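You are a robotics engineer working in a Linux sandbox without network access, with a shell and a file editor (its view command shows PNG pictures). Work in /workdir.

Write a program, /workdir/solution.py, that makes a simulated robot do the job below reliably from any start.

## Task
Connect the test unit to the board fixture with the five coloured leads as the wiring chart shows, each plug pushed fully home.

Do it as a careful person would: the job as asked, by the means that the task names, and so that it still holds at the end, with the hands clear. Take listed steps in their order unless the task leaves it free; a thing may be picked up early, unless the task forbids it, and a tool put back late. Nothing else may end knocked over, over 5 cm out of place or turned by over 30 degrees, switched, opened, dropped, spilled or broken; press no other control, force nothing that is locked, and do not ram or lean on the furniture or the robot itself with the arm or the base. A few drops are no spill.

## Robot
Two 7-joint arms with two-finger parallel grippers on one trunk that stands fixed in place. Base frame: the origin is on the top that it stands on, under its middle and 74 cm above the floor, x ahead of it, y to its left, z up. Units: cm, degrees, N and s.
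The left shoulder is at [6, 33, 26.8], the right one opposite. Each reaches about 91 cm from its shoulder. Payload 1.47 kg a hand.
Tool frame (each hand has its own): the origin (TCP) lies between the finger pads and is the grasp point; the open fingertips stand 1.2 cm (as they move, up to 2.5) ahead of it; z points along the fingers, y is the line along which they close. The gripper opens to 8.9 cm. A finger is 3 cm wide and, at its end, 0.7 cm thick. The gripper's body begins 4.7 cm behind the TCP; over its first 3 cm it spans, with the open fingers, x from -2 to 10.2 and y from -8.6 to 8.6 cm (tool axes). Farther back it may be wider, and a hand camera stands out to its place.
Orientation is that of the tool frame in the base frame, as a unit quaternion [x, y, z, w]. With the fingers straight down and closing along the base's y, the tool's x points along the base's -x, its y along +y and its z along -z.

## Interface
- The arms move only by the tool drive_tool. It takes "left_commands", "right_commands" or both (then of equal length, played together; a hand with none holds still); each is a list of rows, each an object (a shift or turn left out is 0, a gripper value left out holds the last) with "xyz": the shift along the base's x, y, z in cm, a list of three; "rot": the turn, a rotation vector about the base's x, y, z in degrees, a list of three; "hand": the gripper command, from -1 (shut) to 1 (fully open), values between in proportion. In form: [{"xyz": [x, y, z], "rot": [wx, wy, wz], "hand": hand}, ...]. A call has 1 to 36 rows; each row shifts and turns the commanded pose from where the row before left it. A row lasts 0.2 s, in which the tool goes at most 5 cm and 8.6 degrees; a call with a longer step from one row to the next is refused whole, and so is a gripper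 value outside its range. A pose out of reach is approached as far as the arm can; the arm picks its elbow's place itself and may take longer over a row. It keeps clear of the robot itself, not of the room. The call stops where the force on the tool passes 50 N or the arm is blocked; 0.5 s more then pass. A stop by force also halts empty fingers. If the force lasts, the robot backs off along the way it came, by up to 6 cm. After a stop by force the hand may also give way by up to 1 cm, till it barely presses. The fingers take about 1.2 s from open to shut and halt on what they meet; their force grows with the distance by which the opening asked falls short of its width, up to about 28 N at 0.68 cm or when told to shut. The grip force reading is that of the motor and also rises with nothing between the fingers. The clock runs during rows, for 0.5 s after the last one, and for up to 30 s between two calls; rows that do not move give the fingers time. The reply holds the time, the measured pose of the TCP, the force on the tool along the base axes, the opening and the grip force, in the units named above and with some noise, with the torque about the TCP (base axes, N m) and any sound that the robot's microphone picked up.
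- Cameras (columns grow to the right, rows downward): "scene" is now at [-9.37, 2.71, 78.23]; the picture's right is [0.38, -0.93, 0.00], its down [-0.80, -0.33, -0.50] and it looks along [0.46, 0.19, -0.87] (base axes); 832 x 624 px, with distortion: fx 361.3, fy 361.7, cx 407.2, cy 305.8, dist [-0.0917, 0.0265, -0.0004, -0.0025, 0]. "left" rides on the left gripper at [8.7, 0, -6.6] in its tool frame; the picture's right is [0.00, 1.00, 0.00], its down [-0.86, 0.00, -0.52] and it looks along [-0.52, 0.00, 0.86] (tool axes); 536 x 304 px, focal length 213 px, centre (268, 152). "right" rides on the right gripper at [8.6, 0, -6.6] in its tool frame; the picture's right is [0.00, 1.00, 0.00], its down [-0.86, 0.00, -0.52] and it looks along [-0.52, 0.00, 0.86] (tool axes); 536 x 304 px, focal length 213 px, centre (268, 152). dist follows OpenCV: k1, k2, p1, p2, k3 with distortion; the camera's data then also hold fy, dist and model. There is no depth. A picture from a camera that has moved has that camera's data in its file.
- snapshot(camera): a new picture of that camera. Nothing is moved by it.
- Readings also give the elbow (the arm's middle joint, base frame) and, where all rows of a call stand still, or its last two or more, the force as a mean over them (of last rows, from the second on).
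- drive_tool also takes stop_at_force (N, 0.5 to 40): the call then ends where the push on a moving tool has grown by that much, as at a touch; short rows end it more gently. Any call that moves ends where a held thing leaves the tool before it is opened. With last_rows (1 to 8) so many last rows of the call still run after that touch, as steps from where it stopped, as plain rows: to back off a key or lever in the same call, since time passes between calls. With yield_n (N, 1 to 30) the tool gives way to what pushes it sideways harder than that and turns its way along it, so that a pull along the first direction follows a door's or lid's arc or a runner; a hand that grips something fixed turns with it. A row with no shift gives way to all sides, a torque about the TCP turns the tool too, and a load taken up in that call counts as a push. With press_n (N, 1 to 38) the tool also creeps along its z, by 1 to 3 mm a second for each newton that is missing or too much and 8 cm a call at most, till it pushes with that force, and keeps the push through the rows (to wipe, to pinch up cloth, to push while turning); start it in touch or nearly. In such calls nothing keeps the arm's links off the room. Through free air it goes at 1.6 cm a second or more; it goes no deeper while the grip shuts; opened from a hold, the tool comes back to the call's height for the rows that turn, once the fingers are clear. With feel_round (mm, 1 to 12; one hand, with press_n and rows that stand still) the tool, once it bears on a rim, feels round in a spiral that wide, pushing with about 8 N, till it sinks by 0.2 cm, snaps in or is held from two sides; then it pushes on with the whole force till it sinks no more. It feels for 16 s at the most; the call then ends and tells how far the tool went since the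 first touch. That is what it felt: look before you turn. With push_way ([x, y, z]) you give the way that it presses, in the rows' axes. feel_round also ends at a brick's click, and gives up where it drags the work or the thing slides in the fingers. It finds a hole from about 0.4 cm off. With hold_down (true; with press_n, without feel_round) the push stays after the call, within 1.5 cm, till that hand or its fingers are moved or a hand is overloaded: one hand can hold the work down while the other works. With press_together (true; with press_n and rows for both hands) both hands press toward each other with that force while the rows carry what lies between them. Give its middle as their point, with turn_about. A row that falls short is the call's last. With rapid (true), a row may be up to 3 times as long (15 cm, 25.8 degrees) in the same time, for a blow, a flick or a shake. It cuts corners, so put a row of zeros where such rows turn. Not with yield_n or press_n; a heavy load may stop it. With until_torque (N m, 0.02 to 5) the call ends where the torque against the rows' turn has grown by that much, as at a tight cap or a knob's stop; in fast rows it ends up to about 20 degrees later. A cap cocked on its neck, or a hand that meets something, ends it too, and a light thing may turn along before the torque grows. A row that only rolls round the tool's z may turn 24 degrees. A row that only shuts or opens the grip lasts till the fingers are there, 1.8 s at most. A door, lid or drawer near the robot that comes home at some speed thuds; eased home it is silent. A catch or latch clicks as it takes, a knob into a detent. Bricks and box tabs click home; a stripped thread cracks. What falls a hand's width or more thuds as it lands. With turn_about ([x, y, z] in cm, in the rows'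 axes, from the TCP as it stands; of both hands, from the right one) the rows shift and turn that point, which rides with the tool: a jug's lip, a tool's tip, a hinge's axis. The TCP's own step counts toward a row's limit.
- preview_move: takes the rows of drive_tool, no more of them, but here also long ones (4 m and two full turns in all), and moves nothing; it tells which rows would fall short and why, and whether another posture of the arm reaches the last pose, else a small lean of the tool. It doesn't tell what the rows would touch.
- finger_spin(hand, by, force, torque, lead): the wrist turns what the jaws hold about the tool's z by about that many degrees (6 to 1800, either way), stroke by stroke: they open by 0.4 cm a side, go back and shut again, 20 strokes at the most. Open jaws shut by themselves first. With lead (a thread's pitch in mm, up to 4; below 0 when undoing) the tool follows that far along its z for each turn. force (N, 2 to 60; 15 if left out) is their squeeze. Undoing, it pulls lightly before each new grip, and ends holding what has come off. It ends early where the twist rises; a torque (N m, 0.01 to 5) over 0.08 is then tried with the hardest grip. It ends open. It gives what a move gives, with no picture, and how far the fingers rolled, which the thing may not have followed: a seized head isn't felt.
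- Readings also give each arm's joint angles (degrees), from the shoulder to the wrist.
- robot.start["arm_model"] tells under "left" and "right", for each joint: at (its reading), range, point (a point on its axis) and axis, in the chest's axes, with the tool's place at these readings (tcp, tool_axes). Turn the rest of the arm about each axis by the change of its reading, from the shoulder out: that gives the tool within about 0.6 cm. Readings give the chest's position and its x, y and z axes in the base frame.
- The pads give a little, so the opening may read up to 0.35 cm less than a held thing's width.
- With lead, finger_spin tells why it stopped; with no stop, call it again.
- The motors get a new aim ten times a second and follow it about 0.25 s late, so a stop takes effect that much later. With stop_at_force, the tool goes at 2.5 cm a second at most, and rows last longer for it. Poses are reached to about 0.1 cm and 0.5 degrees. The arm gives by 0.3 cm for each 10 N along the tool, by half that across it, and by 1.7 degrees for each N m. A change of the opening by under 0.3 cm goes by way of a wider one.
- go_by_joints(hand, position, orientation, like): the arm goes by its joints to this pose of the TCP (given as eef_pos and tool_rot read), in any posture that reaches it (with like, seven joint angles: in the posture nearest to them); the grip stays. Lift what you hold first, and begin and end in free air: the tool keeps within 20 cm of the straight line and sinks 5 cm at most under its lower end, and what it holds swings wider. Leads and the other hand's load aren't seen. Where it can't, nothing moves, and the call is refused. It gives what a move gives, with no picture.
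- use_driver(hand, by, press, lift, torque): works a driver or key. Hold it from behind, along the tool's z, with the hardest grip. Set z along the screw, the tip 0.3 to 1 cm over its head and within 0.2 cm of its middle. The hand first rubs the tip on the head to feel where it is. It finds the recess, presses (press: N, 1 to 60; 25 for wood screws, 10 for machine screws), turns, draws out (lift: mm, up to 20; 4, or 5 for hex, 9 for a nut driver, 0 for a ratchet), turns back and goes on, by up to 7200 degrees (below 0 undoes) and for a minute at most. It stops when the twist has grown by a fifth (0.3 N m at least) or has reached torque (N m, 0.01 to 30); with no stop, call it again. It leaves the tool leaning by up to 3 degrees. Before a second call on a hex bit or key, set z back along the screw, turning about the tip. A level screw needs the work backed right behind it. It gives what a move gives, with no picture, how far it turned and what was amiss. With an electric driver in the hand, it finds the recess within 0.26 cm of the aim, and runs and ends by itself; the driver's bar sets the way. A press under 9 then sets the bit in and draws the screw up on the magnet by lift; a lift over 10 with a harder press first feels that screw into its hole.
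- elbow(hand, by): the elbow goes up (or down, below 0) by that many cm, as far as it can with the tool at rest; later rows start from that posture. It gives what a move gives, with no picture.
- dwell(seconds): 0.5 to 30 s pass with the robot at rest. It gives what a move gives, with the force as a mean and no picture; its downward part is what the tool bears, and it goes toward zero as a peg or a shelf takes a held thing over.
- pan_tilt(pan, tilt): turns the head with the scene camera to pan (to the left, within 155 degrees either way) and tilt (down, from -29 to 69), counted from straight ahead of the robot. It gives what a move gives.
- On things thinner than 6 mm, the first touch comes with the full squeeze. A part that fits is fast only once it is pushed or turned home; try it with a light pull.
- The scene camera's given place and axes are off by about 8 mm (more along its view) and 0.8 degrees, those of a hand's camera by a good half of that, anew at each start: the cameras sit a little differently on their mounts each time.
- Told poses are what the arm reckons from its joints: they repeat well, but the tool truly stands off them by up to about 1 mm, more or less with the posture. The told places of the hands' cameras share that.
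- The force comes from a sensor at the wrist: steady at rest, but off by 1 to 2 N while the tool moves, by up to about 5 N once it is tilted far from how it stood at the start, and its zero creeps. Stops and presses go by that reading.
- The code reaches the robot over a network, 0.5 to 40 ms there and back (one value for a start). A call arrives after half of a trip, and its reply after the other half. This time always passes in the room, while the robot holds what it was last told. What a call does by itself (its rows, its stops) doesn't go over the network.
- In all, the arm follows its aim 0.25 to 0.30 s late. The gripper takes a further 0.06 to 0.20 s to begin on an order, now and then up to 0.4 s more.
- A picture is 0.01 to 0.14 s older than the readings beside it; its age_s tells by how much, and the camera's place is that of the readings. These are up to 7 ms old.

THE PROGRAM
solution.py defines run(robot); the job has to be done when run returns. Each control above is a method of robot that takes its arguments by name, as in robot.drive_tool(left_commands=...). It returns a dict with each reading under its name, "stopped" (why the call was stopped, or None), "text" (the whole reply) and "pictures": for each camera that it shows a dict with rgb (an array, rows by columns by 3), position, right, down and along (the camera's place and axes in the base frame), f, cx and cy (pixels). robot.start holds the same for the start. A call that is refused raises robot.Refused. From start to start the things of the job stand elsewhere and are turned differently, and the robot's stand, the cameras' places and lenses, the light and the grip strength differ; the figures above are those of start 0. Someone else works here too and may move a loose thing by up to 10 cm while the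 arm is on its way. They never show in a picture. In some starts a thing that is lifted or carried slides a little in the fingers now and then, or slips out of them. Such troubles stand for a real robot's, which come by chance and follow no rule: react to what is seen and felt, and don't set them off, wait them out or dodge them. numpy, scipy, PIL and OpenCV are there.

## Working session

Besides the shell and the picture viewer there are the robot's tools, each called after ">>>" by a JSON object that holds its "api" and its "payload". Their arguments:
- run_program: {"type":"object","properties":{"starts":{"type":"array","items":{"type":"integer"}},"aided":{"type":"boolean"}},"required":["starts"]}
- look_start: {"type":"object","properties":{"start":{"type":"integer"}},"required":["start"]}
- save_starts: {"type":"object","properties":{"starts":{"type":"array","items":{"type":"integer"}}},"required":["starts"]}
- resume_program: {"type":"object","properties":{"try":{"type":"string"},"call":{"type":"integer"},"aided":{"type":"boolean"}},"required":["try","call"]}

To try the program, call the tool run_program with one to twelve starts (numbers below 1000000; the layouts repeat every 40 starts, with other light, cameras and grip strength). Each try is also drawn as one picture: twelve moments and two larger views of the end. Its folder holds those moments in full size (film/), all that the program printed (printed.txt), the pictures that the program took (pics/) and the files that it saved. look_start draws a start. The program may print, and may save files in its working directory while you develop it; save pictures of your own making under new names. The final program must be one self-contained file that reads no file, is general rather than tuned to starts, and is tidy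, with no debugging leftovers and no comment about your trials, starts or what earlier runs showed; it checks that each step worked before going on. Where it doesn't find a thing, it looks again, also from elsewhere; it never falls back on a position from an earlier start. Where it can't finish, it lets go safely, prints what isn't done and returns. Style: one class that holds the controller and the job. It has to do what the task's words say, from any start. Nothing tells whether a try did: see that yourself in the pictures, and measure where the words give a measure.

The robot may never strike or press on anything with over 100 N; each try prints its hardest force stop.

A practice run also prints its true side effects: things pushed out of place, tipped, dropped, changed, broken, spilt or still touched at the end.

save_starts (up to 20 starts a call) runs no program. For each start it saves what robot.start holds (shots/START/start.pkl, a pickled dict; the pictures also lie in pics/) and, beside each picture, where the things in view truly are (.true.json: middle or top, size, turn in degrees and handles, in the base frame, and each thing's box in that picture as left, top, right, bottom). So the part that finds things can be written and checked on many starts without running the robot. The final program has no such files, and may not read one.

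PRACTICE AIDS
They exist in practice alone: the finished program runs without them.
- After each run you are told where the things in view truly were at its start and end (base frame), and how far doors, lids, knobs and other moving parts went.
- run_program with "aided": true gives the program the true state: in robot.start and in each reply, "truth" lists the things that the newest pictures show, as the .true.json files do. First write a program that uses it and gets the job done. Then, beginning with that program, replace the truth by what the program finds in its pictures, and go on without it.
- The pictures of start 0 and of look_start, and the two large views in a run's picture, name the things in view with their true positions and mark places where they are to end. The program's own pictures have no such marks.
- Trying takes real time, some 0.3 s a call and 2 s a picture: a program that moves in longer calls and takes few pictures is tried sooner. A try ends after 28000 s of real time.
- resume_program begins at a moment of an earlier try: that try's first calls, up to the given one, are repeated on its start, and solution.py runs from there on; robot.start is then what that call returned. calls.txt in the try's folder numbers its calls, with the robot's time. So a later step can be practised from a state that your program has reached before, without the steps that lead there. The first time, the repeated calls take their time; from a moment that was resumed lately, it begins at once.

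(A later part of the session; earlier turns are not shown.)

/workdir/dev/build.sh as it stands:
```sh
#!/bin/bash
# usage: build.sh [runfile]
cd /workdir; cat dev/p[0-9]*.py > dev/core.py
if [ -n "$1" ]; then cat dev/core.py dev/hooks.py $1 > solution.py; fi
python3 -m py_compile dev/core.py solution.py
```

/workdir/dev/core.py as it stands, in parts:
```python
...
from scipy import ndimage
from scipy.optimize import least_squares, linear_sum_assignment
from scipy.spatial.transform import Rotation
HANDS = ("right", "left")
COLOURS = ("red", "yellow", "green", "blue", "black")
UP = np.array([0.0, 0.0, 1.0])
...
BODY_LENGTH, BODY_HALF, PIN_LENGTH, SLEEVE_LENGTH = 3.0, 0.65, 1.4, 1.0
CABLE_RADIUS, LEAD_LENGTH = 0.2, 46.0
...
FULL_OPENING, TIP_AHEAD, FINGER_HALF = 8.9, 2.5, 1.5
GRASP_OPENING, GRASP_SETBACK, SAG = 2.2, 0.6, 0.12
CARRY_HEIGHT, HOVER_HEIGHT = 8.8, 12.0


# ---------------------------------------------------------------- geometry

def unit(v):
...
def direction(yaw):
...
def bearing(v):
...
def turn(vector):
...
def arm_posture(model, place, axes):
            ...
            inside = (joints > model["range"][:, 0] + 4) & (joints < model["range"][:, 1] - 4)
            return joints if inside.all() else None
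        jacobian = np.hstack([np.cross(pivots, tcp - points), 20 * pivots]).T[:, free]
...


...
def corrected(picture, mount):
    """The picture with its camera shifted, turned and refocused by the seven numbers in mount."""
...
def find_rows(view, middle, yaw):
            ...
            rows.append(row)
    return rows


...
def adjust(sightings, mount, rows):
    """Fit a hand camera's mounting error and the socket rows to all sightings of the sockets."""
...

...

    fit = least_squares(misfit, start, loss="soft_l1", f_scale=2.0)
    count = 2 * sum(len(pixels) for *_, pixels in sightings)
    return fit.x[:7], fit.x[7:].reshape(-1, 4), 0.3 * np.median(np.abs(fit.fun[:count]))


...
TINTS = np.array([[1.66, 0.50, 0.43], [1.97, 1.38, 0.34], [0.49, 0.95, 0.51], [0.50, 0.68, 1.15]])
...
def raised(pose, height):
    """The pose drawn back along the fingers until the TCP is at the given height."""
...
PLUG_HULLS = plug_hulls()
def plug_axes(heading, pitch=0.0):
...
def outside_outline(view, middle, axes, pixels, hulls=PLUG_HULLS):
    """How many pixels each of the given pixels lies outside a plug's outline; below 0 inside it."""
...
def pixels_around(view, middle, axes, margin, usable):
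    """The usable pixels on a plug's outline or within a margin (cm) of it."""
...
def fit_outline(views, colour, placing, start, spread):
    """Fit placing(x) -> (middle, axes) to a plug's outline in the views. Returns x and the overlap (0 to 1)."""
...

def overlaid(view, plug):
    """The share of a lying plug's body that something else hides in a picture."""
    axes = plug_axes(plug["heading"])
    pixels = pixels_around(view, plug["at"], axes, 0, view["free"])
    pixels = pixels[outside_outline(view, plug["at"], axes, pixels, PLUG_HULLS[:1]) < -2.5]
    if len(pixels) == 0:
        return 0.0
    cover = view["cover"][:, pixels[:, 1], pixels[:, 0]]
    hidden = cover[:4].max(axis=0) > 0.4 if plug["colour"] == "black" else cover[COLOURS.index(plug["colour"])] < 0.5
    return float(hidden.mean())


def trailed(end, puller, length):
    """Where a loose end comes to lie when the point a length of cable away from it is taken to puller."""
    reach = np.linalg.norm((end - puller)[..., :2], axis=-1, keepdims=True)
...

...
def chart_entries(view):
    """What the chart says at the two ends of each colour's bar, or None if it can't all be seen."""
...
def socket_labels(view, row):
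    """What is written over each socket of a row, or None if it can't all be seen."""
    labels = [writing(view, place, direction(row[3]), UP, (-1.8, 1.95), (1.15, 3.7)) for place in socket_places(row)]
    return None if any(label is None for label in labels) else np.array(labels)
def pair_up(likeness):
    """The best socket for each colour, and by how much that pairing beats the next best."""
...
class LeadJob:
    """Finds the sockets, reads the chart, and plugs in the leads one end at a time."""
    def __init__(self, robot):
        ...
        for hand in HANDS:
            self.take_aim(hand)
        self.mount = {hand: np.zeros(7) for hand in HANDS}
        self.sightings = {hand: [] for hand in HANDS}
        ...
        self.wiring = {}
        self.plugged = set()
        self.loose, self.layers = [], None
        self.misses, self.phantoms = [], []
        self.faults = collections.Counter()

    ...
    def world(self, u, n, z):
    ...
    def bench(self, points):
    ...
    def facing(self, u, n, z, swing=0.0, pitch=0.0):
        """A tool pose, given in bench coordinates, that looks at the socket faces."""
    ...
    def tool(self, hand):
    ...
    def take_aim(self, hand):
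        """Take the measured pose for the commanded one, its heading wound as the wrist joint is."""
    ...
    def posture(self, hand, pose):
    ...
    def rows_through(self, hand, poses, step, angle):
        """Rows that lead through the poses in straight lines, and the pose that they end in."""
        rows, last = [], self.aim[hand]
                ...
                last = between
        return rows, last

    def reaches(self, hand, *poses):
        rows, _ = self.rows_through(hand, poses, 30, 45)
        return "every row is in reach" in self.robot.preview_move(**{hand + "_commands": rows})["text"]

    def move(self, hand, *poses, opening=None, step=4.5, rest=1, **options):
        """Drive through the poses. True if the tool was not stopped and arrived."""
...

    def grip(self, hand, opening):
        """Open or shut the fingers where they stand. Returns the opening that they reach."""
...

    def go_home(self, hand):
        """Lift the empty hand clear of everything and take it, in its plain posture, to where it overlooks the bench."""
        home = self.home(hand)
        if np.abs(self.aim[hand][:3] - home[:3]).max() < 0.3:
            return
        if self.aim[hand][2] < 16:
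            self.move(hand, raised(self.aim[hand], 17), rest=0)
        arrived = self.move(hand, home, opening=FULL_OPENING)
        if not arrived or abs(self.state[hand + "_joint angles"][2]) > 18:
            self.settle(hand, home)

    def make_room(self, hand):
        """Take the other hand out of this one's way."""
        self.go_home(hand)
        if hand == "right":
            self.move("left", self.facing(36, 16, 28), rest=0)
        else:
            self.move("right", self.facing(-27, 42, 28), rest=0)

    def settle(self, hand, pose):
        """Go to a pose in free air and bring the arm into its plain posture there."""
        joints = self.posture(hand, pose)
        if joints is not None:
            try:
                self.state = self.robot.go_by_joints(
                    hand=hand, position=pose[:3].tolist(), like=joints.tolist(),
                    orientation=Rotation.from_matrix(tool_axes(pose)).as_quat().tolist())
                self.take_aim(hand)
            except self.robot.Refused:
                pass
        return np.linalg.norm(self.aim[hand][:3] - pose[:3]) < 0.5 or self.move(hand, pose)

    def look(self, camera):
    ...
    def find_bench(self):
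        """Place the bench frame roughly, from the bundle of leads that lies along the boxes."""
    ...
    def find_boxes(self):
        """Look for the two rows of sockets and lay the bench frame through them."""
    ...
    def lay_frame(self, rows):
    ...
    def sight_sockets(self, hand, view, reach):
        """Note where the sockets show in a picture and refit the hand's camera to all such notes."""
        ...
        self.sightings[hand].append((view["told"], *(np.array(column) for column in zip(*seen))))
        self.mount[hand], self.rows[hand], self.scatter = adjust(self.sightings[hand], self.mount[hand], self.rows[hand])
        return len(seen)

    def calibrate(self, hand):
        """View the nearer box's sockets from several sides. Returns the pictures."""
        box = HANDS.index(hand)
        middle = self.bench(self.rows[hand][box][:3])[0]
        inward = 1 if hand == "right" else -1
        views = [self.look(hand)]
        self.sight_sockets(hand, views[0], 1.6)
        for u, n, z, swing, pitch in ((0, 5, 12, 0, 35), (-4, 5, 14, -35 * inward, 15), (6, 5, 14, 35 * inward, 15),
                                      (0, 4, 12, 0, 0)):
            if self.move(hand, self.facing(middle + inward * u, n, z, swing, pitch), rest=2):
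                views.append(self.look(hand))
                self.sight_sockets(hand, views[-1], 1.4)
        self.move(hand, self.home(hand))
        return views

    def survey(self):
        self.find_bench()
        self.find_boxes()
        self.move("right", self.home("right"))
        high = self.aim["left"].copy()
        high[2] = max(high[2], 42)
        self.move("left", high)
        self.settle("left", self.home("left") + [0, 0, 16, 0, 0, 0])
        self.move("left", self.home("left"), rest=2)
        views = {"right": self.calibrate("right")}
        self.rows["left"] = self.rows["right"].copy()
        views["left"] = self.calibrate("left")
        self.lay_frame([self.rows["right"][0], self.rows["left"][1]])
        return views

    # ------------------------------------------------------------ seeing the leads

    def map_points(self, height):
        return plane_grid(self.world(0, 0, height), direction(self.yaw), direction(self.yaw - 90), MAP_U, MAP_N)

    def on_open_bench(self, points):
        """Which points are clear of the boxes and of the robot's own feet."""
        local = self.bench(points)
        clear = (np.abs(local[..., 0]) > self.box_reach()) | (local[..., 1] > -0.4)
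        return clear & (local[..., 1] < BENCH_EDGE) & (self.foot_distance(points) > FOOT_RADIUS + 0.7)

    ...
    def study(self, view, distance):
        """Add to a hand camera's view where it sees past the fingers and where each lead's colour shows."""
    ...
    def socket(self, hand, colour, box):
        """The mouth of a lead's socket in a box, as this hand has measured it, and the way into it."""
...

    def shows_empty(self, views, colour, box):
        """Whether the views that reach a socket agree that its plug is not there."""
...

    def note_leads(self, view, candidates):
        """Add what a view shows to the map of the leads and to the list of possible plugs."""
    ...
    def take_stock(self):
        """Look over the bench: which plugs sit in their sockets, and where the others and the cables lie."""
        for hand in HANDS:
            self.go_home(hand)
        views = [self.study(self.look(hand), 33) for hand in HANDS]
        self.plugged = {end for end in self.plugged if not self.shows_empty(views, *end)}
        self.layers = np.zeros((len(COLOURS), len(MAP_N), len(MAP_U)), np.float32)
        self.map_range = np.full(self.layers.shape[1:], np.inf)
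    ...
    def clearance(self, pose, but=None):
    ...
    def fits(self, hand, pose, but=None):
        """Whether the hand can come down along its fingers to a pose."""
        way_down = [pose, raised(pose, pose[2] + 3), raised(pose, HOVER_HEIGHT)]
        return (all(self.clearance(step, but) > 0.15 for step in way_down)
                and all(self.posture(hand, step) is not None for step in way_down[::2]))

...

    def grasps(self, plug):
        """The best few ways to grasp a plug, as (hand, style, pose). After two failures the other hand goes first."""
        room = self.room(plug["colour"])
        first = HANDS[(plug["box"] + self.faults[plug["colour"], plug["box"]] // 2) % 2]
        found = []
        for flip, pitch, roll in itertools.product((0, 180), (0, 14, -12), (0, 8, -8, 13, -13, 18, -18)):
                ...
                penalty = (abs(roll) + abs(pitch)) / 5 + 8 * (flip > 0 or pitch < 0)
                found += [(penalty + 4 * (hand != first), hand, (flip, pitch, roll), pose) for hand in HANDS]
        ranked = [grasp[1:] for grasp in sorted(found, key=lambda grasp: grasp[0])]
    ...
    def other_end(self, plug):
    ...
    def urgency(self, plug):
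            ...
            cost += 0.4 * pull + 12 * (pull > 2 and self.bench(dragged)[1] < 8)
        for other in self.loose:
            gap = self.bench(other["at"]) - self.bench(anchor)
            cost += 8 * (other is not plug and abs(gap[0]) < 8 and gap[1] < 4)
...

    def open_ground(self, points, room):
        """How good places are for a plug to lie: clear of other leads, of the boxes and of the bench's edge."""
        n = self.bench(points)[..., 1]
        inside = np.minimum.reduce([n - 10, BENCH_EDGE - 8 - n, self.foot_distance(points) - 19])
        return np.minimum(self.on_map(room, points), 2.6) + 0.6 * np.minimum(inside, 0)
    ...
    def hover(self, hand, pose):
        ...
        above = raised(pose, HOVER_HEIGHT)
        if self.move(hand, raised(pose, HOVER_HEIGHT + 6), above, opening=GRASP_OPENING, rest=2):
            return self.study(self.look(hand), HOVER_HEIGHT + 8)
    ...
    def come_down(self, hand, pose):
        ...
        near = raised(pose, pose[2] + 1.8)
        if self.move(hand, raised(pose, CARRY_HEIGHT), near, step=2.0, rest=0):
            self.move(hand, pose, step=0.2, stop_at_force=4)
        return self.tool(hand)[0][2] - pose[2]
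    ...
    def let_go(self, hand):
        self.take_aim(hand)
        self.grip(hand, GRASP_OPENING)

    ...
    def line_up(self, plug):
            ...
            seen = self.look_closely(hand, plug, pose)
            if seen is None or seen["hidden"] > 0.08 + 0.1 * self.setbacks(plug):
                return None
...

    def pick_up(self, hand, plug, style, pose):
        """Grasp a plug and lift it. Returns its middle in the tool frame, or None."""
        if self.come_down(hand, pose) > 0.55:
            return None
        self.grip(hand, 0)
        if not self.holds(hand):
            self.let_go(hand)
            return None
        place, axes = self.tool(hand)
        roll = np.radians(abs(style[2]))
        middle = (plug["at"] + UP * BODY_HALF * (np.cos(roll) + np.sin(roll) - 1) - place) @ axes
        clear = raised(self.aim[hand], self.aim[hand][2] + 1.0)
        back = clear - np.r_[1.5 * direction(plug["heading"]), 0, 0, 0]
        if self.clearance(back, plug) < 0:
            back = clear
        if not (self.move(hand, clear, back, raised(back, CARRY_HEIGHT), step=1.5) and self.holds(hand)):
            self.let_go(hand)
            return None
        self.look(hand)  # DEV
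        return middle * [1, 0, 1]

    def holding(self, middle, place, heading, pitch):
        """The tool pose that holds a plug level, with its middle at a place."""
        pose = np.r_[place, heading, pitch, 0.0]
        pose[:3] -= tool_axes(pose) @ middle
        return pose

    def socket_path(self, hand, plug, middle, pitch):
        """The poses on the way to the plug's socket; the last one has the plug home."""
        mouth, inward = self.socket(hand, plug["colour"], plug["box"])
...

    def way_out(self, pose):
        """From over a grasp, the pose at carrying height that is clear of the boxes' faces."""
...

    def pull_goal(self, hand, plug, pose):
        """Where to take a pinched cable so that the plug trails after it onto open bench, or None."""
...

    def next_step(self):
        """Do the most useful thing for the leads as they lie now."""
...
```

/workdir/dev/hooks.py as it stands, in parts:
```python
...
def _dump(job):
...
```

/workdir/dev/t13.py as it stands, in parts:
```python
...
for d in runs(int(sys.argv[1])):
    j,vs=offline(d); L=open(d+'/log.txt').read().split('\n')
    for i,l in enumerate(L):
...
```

View /workdir/view/a.png

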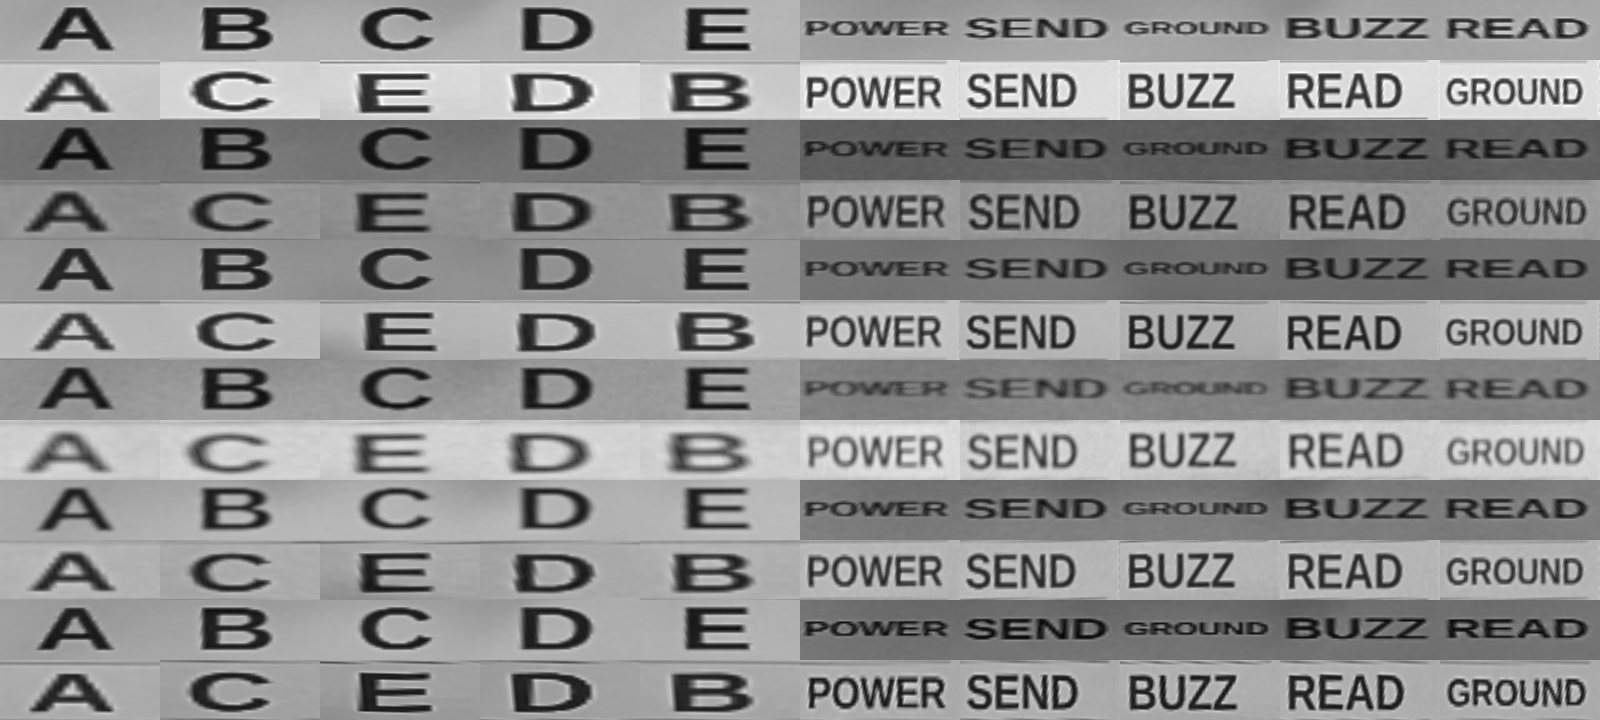

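```bash
cd /workdir/dev; sed -i 's/(-1.8, 1.95), (1.15, 3.7))/(-1.88, 1.88), (1.15, 3.7))/' p3_chart.py; ./build.sh; cat > t16.py <<'E'
from util import *
from core import *
ims=[]
for d in runs(12):
    j,vs=offline(d); fin=[v for v in vs if v['tag']=='run'][-2:]
    out=[]
    for box,v in enumerate(fin):
        j.study(v,20)
        for c in COLOURS:
            mouth,inw=j.socket(HANDS[box],c,box)
            x,o=fit_outline([v],c,lambda x:(mouth-inw*(1.5+x[0]),plug_axes(bearing(inw))),[0.],np.array([1.]))
            out.append(f"{c[:3]}{x[0]:+.2f}/{o:.2f}")
        if sno(d) in(0,2,5): ims.append(v['rgb'][:,:,::-1])
    print(sno(d),' '.join(out))
sheet(ims,'/workdir/view/a.png',3,1.1)
import re
for d in runs(12):
    j,vs=offline(d); L=open(d+'/log.txt').read().split('\n'); out=[]
    H=[(float(l.split()[-1]),l.split()[1],l) for l in L if l.startswith('HANDLE')]
    for v in vs:
        if v['tag']=='pick_up':
            t,c,l=[h for h in H if h[0]<v['t']][-1]
            j.study(v,9); p,A=v['tool']
            plug=dict(colour=c,at=p+A@[-.6,0,2.1],heading=bearing(-A[:,0]))
            px=pixels_around(v,plug['at'],plug_axes(plug['heading']),0,v['free'])
            px=px[outside_outline(v,plug['at'],plug_axes(plug['heading']),px,PLUG_HULLS[:1])<-2.5]
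            cov=v['cover'][:,px[:,1],px[:,0]]; k=COLOURS.index(c)
            out.append(f"{c[:3]}{(np.delete(cov[:4],k,0).max(0)>.4).mean() if k<4 else (cov[:4].max(0)>.4).mean():.2f}/{(cov[k]<.3).mean():.2f}")
    print(sno(d),' '.join(out))
E
python3 t16.py
```

```text
0 red+0.01/0.87 yel+0.01/0.85 gre-0.04/0.82 blu+0.07/0.84 bla-0.12/0.81 red+0.01/0.90 yel+0.04/0.89 gre+0.04/0.83 blu-0.00/0.85 bla-0.13/0.86
2 red-0.05/0.88 yel-0.25/0.00 gre-0.09/0.83 blu+0.15/0.88 bla-0.15/0.81 red+0.02/0.89 yel+0.00/0.88 gre+0.01/0.85 blu+0.07/0.87 bla-0.04/0.86
4 red-0.04/0.86 yel-0.04/0.86 gre-0.04/0.86 blu-0.00/0.85 bla-0.15/0.82 red-0.03/0.87 yel-0.02/0.87 gre-0.04/0.89 blu-0.06/0.88 bla-0.08/0.83
5 red-0.40/0.00 yel-0.45/0.02 gre+0.01/0.84 blu+0.14/0.83 bla-0.11/0.80 red-0.04/0.87 yel-0.47/0.00 gre-0.02/0.89 blu-0.05/0.86 bla-0.15/0.88
7 red-0.04/0.88 yel-0.02/0.83 gre+0.01/0.83 blu+0.07/0.81 bla-0.04/0.77 red+0.02/0.89 yel+0.02/0.90 gre+0.10/0.86 blu+0.05/0.86 bla-0.12/0.86
12 red-0.03/0.88 yel+0.01/0.87 gre+0.02/0.85 blu+0.07/0.85 bla-0.15/0.82 red-0.02/0.88 yel-0.03/0.86 gre+0.04/0.87 blu+0.02/0.88 bla-0.07/0.85
0 gre0.00/0.09 gre0.00/0.10 bla0.00/0.02 bla0.00/0.02 red0.00/0.00 yel0.00/0.02 yel0.00/0.01 blu0.00/0.00 blu0.00/0.08 red0.00/0.06
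2 blu0.00/0.03 blu0.00/0.00 bla0.00/0.00 yel0.33/0.47 red0.00/0.02 gre0.00/0.00 yel0.00/0.00 red0.00/0.00 bla0.00/0.01 gre0.00/0.02 yel0.30/0.32 gre0.00/0.12
4 blu0.00/0.01 bla0.00/0.02 blu0.00/0.01 gre0.00/0.01 yel0.00/0.00 bla0.00/0.02 yel0.00/0.00 gre0.00/0.02 red0.00/0.00 red0.00/0.02
5 blu0.00/0.03 blu0.00/0.04 blu0.00/0.34 blu0.00/0.00 gre0.00/0.01 blu0.00/0.00 gre0.00/0.00 bla0.00/0.02 bla0.00/0.00 bla0.00/0.02 red0.00/0.04 blu0.00/0.21
7 blu0.00/0.00 bla0.00/0.02 gre0.00/0.02 blu0.00/0.01 bla0.00/0.04 gre0.00/0.02 red0.00/0.00 bla0.00/0.00 yel0.00/0.00 yel0.00/0.00 red0.00/0.00
12 bla0.00/0.01 blu0.00/0.02 red0.00/0.01 blu0.00/0.00 bla0.00/0.01 gre0.00/0.01 gre0.00/0.02 gre0.00/0.01 red0.00/0.05 yel0.00/0.05 yel0.00/0.00
```

View /workdir/view/a.png

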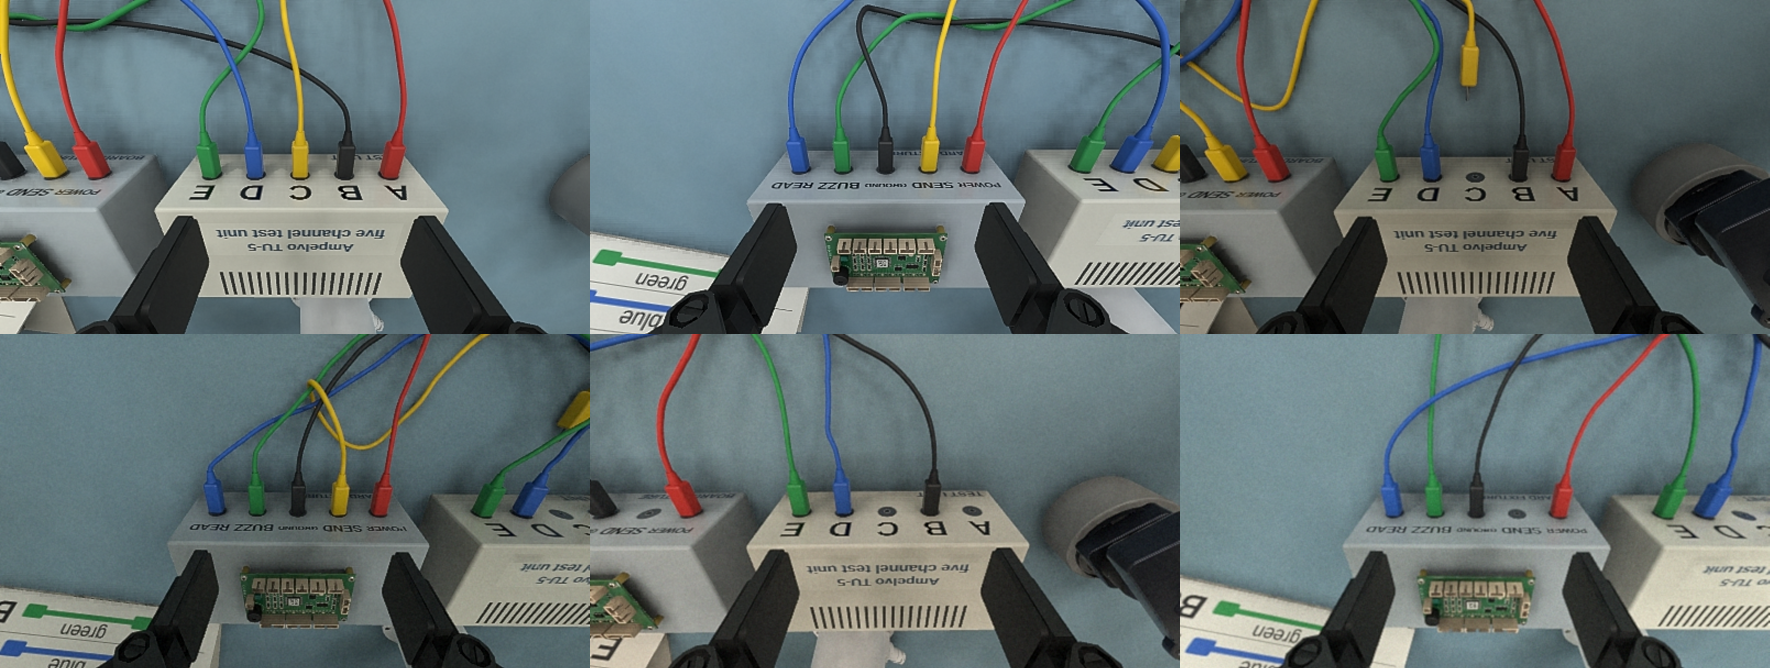

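```bash
cd /workdir/dev; python3 - <<'E'
import re
def sub(f,a,b,cnt=1):
    s=open(f).read(); assert a in s,(f,a); open(f,'w').write(s.replace(a,b,cnt))
def between(f,a,b,new):
    s=open(f).read(); i=s.index(a); j=s.index(b,i) if b else len(s); open(f,'w').write(s[:i]+new+s[j:])

# ---- base
sub('p1_base.py','''            return joints if inside.all() else None''','''            return joints if inside.all() and joints[1] > LEAN_BACK else None''')
sub('p1_base.py','''CARRY_HEIGHT, HOVER_HEIGHT = 8.8, 12.0''','''CARRY_HEIGHT, HOVER_HEIGHT = 8.8, 12.0
PUSH_FORCE, SNAG_FORCE = 18, 10
# The upper arm leans back no further than this, so that the elbow stays off the partition.
LEAN_BACK = -36''')
sub('p1_base.py','from scipy.optimize import least_squares, linear_sum_assignment','from scipy.optimize import least_squares')

# ---- leads
between('p2_leads.py','def overlaid(','def trailed(','''def overlaid(view, plug):
    """How much of a level plug's body something else hides in a picture; another lead's tint counts double."""
    axes = plug_axes(plug["heading"])
    pixels = pixels_around(view, plug["at"], axes, 0, view["free"])
    pixels = pixels[outside_outline(view, plug["at"], axes, pixels, PLUG_HULLS[:1]) < -2.5]
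    if len(pixels) == 0:
        return 0.0
    cover = view["cover"][:, pixels[:, 1], pixels[:, 0]]
    own = COLOURS.index(plug["colour"])
    foreign = cover[[index for index in range(len(TINTS)) if index != own]].max(axis=0) > 0.4
    return float(foreign.mean() + (cover[own] < 0.3).mean())


''')

# ---- class
sub('p5_class.py','''        self.plugged = set()
''','''        self.plugged, self.in_doubt = set(), False
''')
between('p5_class.py','    def move(self','    def grip(','''    def drive(self, hand, rows, **options):
        self.state = self.robot.drive_tool(**{hand + "_commands": rows}, **options)
        self.take_aim(hand)
        self.in_doubt |= self.heard("pop")

    def heard(self, sound):
        return any(line.startswith("heard") and sound in line for line in self.state["text"].splitlines())

    def move(self, hand, *poses, opening=None, step=4.5, rest=1, **options):
        """Drive through the poses. True if the tool was not stopped and arrived."""
        rows = self.rows_through(hand, poses, step, 8.3)
        if opening is not None:
            rows[0]["hand"] = 2 * opening / FULL_OPENING - 1
        rows += [{}] * rest
        for first in range(0, len(rows), 36):
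            self.drive(hand, rows[first:first + 36], **options)
            if self.state["stopped"]:
                return False
        return self.is_at(hand, poses[-1])

    def is_at(self, hand, pose):
        return np.linalg.norm(self.aim[hand][:3] - pose[:3]) < 0.7

''')
sub('p5_class.py','''        """Rows that lead through the poses in straight lines, and the pose that they end in."""''','''        """Rows that lead through the poses in straight lines."""''')
sub('p5_class.py','        return rows, last\n','        return rows\n')
sub('p5_class.py','rows, _ = self.rows_through(hand, poses, 30, 45)','rows = self.rows_through(hand, poses, 30, 45)')
between('p5_class.py','    def go_home(','    def settle(','''    def go_home(self, hand):
        """Lift the empty hand clear of everything and take it, in its plain posture, to where it overlooks the bench."""
        home = self.home(hand)
        if self.is_at(hand, home):
            return
        if self.aim[hand][2] < 16:
            above = raised(self.aim[hand], max(self.aim[hand][2], 10.5))
            self.move(hand, above, self.way_out(above, 17), rest=0)
        arrived = self.move(hand, home, opening=FULL_OPENING)
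        if not arrived or abs(self.state[hand + "_joint angles"][2]) > 18:
            self.settle(hand, home)

    def way_out(self, pose, height=CARRY_HEIGHT):
        """The pose lifted to a height and moved clear of the boxes' faces."""
        out = raised(pose, height)
        out[:3] += max(8 - self.bench(out[:3])[1], 0) * direction(self.yaw - 90)
        return out

    def withdraw(self):
        for hand in sorted(HANDS, key=lambda hand: self.aim[hand][2]):
            self.go_home(hand)

    def make_room(self, hand):
        """Take the other hand out of this one's way."""
        other, parked = ("left", self.facing(36, 16, 28)) if hand == "right" else ("right", self.facing(-27, 42, 28))
        if not self.is_at(other, parked):
            self.withdraw()
            self.move(other, parked, rest=0)

''')
sub('p5_class.py',"return np.linalg.norm(self.aim[hand][:3] - pose[:3]) < 0.5 or self.move(hand, pose)","return self.is_at(hand, pose) or self.move(hand, pose)")
sub('p5_class.py',"self.mount[hand], self.rows[hand], self.scatter = adjust(","self.mount[hand], self.rows[hand] = adjust(")
sub('p1_base.py','''    fit = least_squares(misfit, start, loss="soft_l1", f_scale=2.0)
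    count = 2 * sum(len(pixels) for *_, pixels in sightings)
    return fit.x[:7], fit.x[7:].reshape(-1, 4), 0.3 * np.median(np.abs(fit.fun[:count]))''','''    fit = least_squares(misfit, start, loss="soft_l1", f_scale=2.0)
    return fit.x[:7], fit.x[7:].reshape(-1, 4)''')
between('p5_class.py','    def calibrate(',None,'''    def calibrate(self, hand):
        """View the nearer box's sockets from several sides. Returns the readings of its labels."""
        box = HANDS.index(hand)
        middle = self.bench(self.rows[hand][box][:3])[0]
        inward = 1 if hand == "right" else -1
        self.sight_sockets(hand, self.look(hand), 1.6)
        pictures = []
        for u, n, z, swing, pitch in ((0, 5, 12, 0, 35), (-4, 5, 14, -35 * inward, 15), (6, 5, 14, 35 * inward, 15),
                                      (0, 4, 12, 0, 0)):
            if self.move(hand, self.facing(middle + inward * u, n, z, swing, pitch), rest=2):
                view = self.look(hand)
                if self.sight_sockets(hand, view, 1.4):
                    pictures.append(view["told"])
        self.go_home(hand)
        labels = [socket_labels(corrected(picture, self.mount[hand]), self.rows[hand][box]) for picture in pictures]
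        labels = [reading for reading in labels if reading is not None]
        if not labels:
            raise RuntimeError("the sockets' labels can't be read")
        return labels

    def read_chart(self, labels):
        """Find each lead's two sockets by matching what the chart says with the boxes' labels."""
        for pose in ((30, 4, 27, -15, 48), (26, 8, 28, -5, 45), (24, 6, 30, -35, 46), (34, 10, 28, -15, 40),
                     (20, 14, 30, -20, 42), (36, 0, 30, -30, 45)):
            self.move("left", self.facing(*pose), rest=2)
            entries = chart_entries(self.look("left"))
            if entries is None:
                continue
            sockets, margins = zip(*(pair_up(np.max([column @ reading.T for reading in readings], axis=0))
                                     for column, readings in zip(entries, labels)))
            print("chart", sockets, np.round(margins, 2))  # DEV
            if min(margins) > 0.25:
                self.wiring = dict(zip(COLOURS, zip(*sockets)))
                return
        raise RuntimeError("the wiring chart can't be read")

    def survey(self):
        """Find the sockets, measure them with both hands' cameras, and read the chart."""
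        self.find_bench()
        self.find_boxes()
        self.move("right", self.home("right"))
        high = self.aim["left"].copy()
        high[2] = max(high[2], 42)
        self.move("left", high)
        self.settle("left", self.home("left") + [0, 0, 16, 0, 0, 0])
        self.move("left", self.home("left"), rest=2)
        labels = [self.calibrate("right")]
        self.rows["left"] = self.rows["right"].copy()
        labels.append(self.calibrate("left"))
        self.lay_frame([self.rows["right"][0], self.rows["left"][1]])
        self.read_chart(labels)
''')

# ---- see
between('p6_see.py','    def shows_empty(','    def note_leads(','''    def standing_out(self, view, colour, box):
        """How far a plug stands out from being home in its socket, or None if the view shows no plug there."""
        mouth, inward = self.socket(HANDS[box], colour, box)
        axes = plug_axes(bearing(inward))
        gap, overlap = fit_outline([view], colour, lambda x: (mouth - inward * (BODY_LENGTH / 2 + x[0]), axes),
                                   [0.0], np.ones(1))
        print("seated", colour, box, round(gap[0], 2), round(overlap, 2))  # DEV
        return gap[0] if overlap > 0.55 and gap[0] < PIN_LENGTH else None

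''')
sub('p6_see.py','''        """Look over the bench: which plugs sit in their sockets, and where the others and the cables lie."""
        for hand in HANDS:
            self.go_home(hand)
''','''        """Look over the bench for the loose plugs and the cables."""
        self.withdraw()
''')
sub('p6_see.py','''        self.plugged = {end for end in self.plugged if not self.shows_empty(views, *end)}
''','')
sub('p6_see.py','''            self.phantoms = []
''','''            self.phantoms, self.in_doubt = [], True
''')

# ---- plan
sub('p7_plan.py','''        way_down = [pose, raised(pose, pose[2] + 3), raised(pose, HOVER_HEIGHT)]
        return (all(self.clearance(step, but) > 0.15 for step in way_down)
                and all(self.posture(hand, step) is not None for step in way_down[::2]))''','''        way_down = [pose, raised(pose, pose[2] + 3), raised(pose, HOVER_HEIGHT)]
        return (all(self.clearance(step, but) > 0.15 for step in way_down)
                and all(self.posture(hand, step) is not None for step in (pose, raised(pose, HOVER_HEIGHT + 4))))''')
sub('p7_plan.py','''    def grasps(self, plug):
        """The best few ways to grasp a plug, as (hand, style, pose). After two failures the other hand goes first."""
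        room = self.room(plug["colour"])
        first = HANDS[(plug["box"] + self.faults[plug["colour"], plug["box"]] // 2) % 2]
''','''    def plugging_hand(self, plug):
        """The hand nearer to the plug's box; after every third failure the other one takes its turn."""
        return HANDS[(plug["box"] + self.faults[plug["colour"], plug["box"]] // 3) % 2]

    def grasps(self, plug):
        """The best few ways to grasp a plug, as (hand, style, pose)."""
        room = self.room(plug["colour"])
        first = self.plugging_hand(plug)
''')
sub('p7_plan.py','penalty + 4 * (hand != first)','penalty + 8 * (hand != first)')
between('p7_plan.py','''        for other in self.loose:
            gap = self.bench(other["at"])''','    def open_ground(','''        onward = self.world(0, 14, 0) if end is None else end
        mouth = self.socket(HANDS[plug["box"]], plug["colour"], plug["box"])[0] * [1, 1, 0]
        hanging = np.r_[np.linspace(mouth, anchor, 6), np.linspace(anchor, anchor + 12 * unit(onward - anchor), 8)]
        for other in self.loose:
            cost += 25 * (other is not plug and np.linalg.norm(hanging - other["at"], axis=1).min() < 4.5)
        return cost + 6 * self.setbacks(plug) + 3 * self.faults[plug["colour"], plug["box"]] + 15 * plug["hidden"]

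''')
sub('p7_plan.py','np.minimum.reduce([n - 10,','np.minimum.reduce([n - 13,')

# ---- act
s=open('p8_act.py').read().replace('HOVER_HEIGHT + 6','HOVER_HEIGHT + 4'); open('p8_act.py','w').write(s)
sub('p8_act.py','''        self.take_aim(hand)
        self.grip(hand, GRASP_OPENING)''','''        self.grip(hand, GRASP_OPENING)''')
sub('p8_act.py','seen["hidden"] > 0.08 + 0.1 * self.setbacks(plug)','seen["hidden"] > 0.12 + 0.15 * self.setbacks(plug)')
between('p8_act.py','    def pick_up(','    def holding(','''    def pick_up(self, hand, plug, style, pose):
        """Grasp a plug, and nothing else, and lift it. Returns its middle in the tool frame, or None."""
        if self.come_down(hand, pose) > 0.55:
            return None
        self.grip(hand, 0)
        place, axes = self.tool(hand)
        roll = np.radians(abs(style[2]))
        middle = (plug["at"] + UP * BODY_HALF * (np.cos(roll) + np.sin(roll) - 1) - place) @ axes * [1, 0, 1]
        view = self.study(self.look(hand), 9)
        caught = overlaid(view, dict(plug, at=place + axes @ middle, heading=self.aim[hand][3] + style[0]))
        print("caught", round(caught, 2), self.state[hand + "_opening"]) if caught > 0.15 or not self.holds(hand) else None  # DEV
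        if not self.holds(hand) or caught > 0.3 + 0.06 * self.setbacks(plug):
            self.let_go(hand)
            return None
        clear = raised(self.aim[hand], self.aim[hand][2] + 1.0)
        back = clear - np.r_[1.5 * direction(plug["heading"]), 0, 0, 0]
        if self.clearance(back, plug) < 0:
            back = clear
        if self.carry(hand, clear, back, raised(back, CARRY_HEIGHT)):
            return middle
        self.come_down(hand, pose)
        self.let_go(hand)
        return None

    def carry(self, hand, *poses):
        """Take the held plug through the poses. False if its cable snags or it slips out."""
        return self.move(hand, *poses, step=1.5, rest=0, stop_at_force=SNAG_FORCE) and self.holds(hand)

''')
sub('p8_act.py','''        if self.move(hand, raised(pose, CARRY_HEIGHT), near, step=2.0, rest=0):
''','''        if self.move(hand, raised(pose, np.clip(self.aim[hand][2], near[2], CARRY_HEIGHT)), near, step=2.0, rest=0):
''')
between('p8_act.py','    def way_out(','    def pull_goal(','''    def press(self, hand, inward, rows, **options):
        """Push the held plug toward its socket while the rows run. True if it snaps in."""
        self.drive(hand, rows, press_n=PUSH_FORCE, push_way=inward.tolist(), **options)
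        return self.heard("snap")

    def rock(self, hand, mouth, inward, pitches):
        """Pitch the hand about the socket's mouth, pushing, until a plug that is held askew lines up and snaps in."""
        axis = np.cross(inward, UP)
        for goal in pitches:
            while abs(goal - self.aim[hand][4]) > 2:
                step = 3 * np.sign(goal - self.aim[hand][4])
                before = self.aim[hand][4]
                if self.press(hand, inward, [{"rot": (axis * step / 2).tolist()}] * 2 + [{}],
                              turn_about=(mouth - self.aim[hand][:3]).tolist()):
                    return True
                print("  rock", round(self.aim[hand][4], 1), self.bench(self.aim[hand][:3]).round(2), self.state[hand + "_wrist_force"], self.state[hand + "_torque"], self.state["stopped"])  # DEV
                if abs(self.state[hand + "_wrist_force"][2]) > 20 or (self.aim[hand][4] - before) / step < 0.3:
                    break
        return False

    def push_home(self, hand, plug, path):
        """Feel the held plug into its socket and push until it snaps in; failing that, draw it out again."""
        mouth, inward = self.socket(hand, plug["colour"], plug["box"])
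        snapped = self.press(hand, inward, [{}] * 5, feel_round=7)
        off = self.aim[hand][:3] - path[-1][:3]
        print("push", plug["colour"], plug["box"], "snap" if snapped else "NO", (self.bench(off + self.origin)).round(2), self.state[hand + "_opening"], self.state["t"])  # DEV
        if not snapped and -off @ inward < PIN_LENGTH - 0.4:
            self.look(hand)  # DEV
            pitch = path[-1][4]
            snapped = self.rock(hand, mouth, inward, (pitch + 20, pitch - 8)[::1 if off[2] > -0.05 else -1])
            print("rocked", snapped, round(self.aim[hand][4] - pitch, 1))  # DEV
        if snapped and self.holds(hand):
            return True
        self.look(hand)  # DEV
        out = self.aim[hand].copy()
        out[:3] += inward * ((path[1][:3] - out[:3]) @ inward)
        self.move(hand, out, step=0.4)
        self.carry(hand, path[1], path[0])
        return False

    def plug_in(self, hand, plug, path):
        """Carry the held plug to its socket and push it home. True if it snapped in there."""
        if not (self.carry(hand, self.way_out(self.aim[hand]), *path[:2]) and self.carry(hand, path[2])):
            return False
        return self.push_home(hand, plug, path)

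    def put_down(self, hand, plug, middle, style):
        """Lay the held plug on an open piece of bench, trailing its cable; if that snags, wherever it has got to."""
        room = self.room(plug["colour"])
        end, fixed = self.other_end(plug)
        spots = self.map_points(BODY_HALF)[::8, ::8].reshape(-1, 3)
        away = spots - (self.world(0, 14, 0) if end is None else end)
        span = np.linalg.norm(away[:, :2], axis=1)
        ways = away * [1, 1, 0] / (span[:, None] + 1e-6)
        merit = np.min([self.open_ground(spots + ways * along, room) for along in (-4, -2, 0, 2)], axis=0)
        merit -= 0.04 * np.abs(self.bench(spots)[:, 0] - (22 if plug["box"] else -22))
        merit -= 0.05 * np.maximum(LEAD_LENGTH - 14 - span, 0)
        merit -= (1.0 if fixed else 0.1) * np.maximum(span - (LEAD_LENGTH - (9 if fixed else 2)), 0)
        out = self.way_out(self.aim[hand])
        for index in np.argsort(-merit)[:800:8]:
            pose = self.holding(middle, spots[index], bearing(ways[index]) + style[0], style[1])
            if self.fits(hand, pose, plug) and self.reaches(hand, out, raised(pose, CARRY_HEIGHT), pose):
                print("put down at", self.bench(pose[:3]).round(1))  # DEV
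                if self.carry(hand, out, raised(pose, CARRY_HEIGHT)):
                    self.come_down(hand, pose)
                    return
                break
        for here in (self.aim[hand], out):
            pose = self.holding(middle, here[:3] * [1, 1, 0] + UP * BODY_HALF, here[3], style[1])
            if self.clearance(pose, plug) > 0:
                break
        print("put down here", self.bench(pose[:3]).round(1))  # DEV
        self.come_down(hand, pose)

    def finish_with(self, hand, plug, middle, style, seated):
        """Let go of a plug that is home, or else lay it down."""
        if seated:
            self.plugged.add((plug["colour"], plug["box"]))
        elif self.grip(hand, 0) > CABLE_RADIUS:
            self.put_down(hand, plug, middle, style)
        self.let_go(hand)

    def handle(self, plug, insert=True):
        """Pick a plug up and plug it in, or lay it in the open if that can't be done from this grasp."""
        ready = self.line_up(plug)
        middle = None if ready is None else self.pick_up(*ready)
        if middle is None:
            self.misses.append((plug["colour"], plug["at"]))
            return
        hand, plug, style, _ = ready
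        seated = False
        if insert and hand == self.plugging_hand(plug) and style[0] == 0 and style[1] >= 0:
            path = self.socket_path(hand, plug, middle, style[1])
            seated = self.reaches(hand, self.way_out(self.aim[hand]), *path) and self.plug_in(hand, plug, path)
        self.faults[plug["colour"], plug["box"]] += not seated
        self.finish_with(hand, plug, middle, style, seated)

    def reseat(self, plug, gap):
        """Grasp a plug that stands out of its socket by a gap and push it home."""
        hand = HANDS[plug["box"]]
        middle = np.array([-GRASP_SETBACK, 0, 2.2])
        path = self.socket_path(hand, plug, middle, 0)
        pose = path[-1] - np.r_[gap * direction(path[-1][3]) + SAG * UP, 0, 0, 0]
        self.make_room(hand)
        if self.move(hand, raised(pose, HOVER_HEIGHT), opening=GRASP_OPENING) and self.come_down(hand, pose) < 0.5:
            self.grip(hand, 0)
            self.finish_with(hand, plug, middle, (0, 0, 0), self.holds(hand) and self.push_home(hand, plug, path))

''')
sub('p8_act.py','''    def next_step(self):''','''    def inspect(self):
        """Look closely at all the sockets, note which plugs are home, and push in any that stands out."""
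        gaps = {}
        for box, hand in enumerate(HANDS):
            self.withdraw()
            self.move(hand, self.facing(self.bench(self.rows[hand][box][:3])[0], 3, 15), rest=2)
            view = self.study(self.look(hand), 20)
            gaps.update({(colour, box): self.standing_out(view, colour, box) for colour in COLOURS})
        self.plugged = {end for end, gap in gaps.items() if gap is not None and gap < 0.35}
        self.in_doubt = False
        for (colour, box), gap in gaps.items():
            if gap is not None and (colour, box) not in self.plugged:
                self.reseat({"colour": colour, "box": box}, gap)
                self.in_doubt = True

    def next_step(self):''')
s=open('p8_act.py').read()
s+='''
    def connect(self):
        """Plug in end after end, until a close look shows all of them home."""
        for _ in range(MOST_STEPS):
            if self.in_doubt or len(self.plugged) == 2 * len(COLOURS):
                self.inspect()
            if len(self.plugged) < 2 * len(COLOURS):
                self.take_stock()
                self.next_step()
            elif not self.in_doubt:
                return
'''
open('p8_act.py','w').write(s)
sub('p1_base.py','PUSH_FORCE, SNAG_FORCE = 18, 10\n','PUSH_FORCE, SNAG_FORCE = 18, 10\nMOST_STEPS = 26\n')
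E
cat > run_dev.py <<'E'
def run(robot):
    job=LeadJob(robot); _instrument(job)
    try:
        job.survey()
        job.connect()
        job.withdraw()
        print('END',len(job.plugged),job.state['t'])
    except Exception:
        print(_tb.format_exc())
    finally:
        _dump(job)
E
./build.sh dev/run_dev.py; python3 -m pyflakes core.py 2>/dev/null | head; grep -h -o 'heard.*' ../runs/012_start2/calls.txt | head -3; grep -h -o "\['heard[^]]*\]" ../runs/012_*/log.txt | sort | uniq -c
```

```text
      1 ['heard: pop']
      1 ['heard: thud']
```

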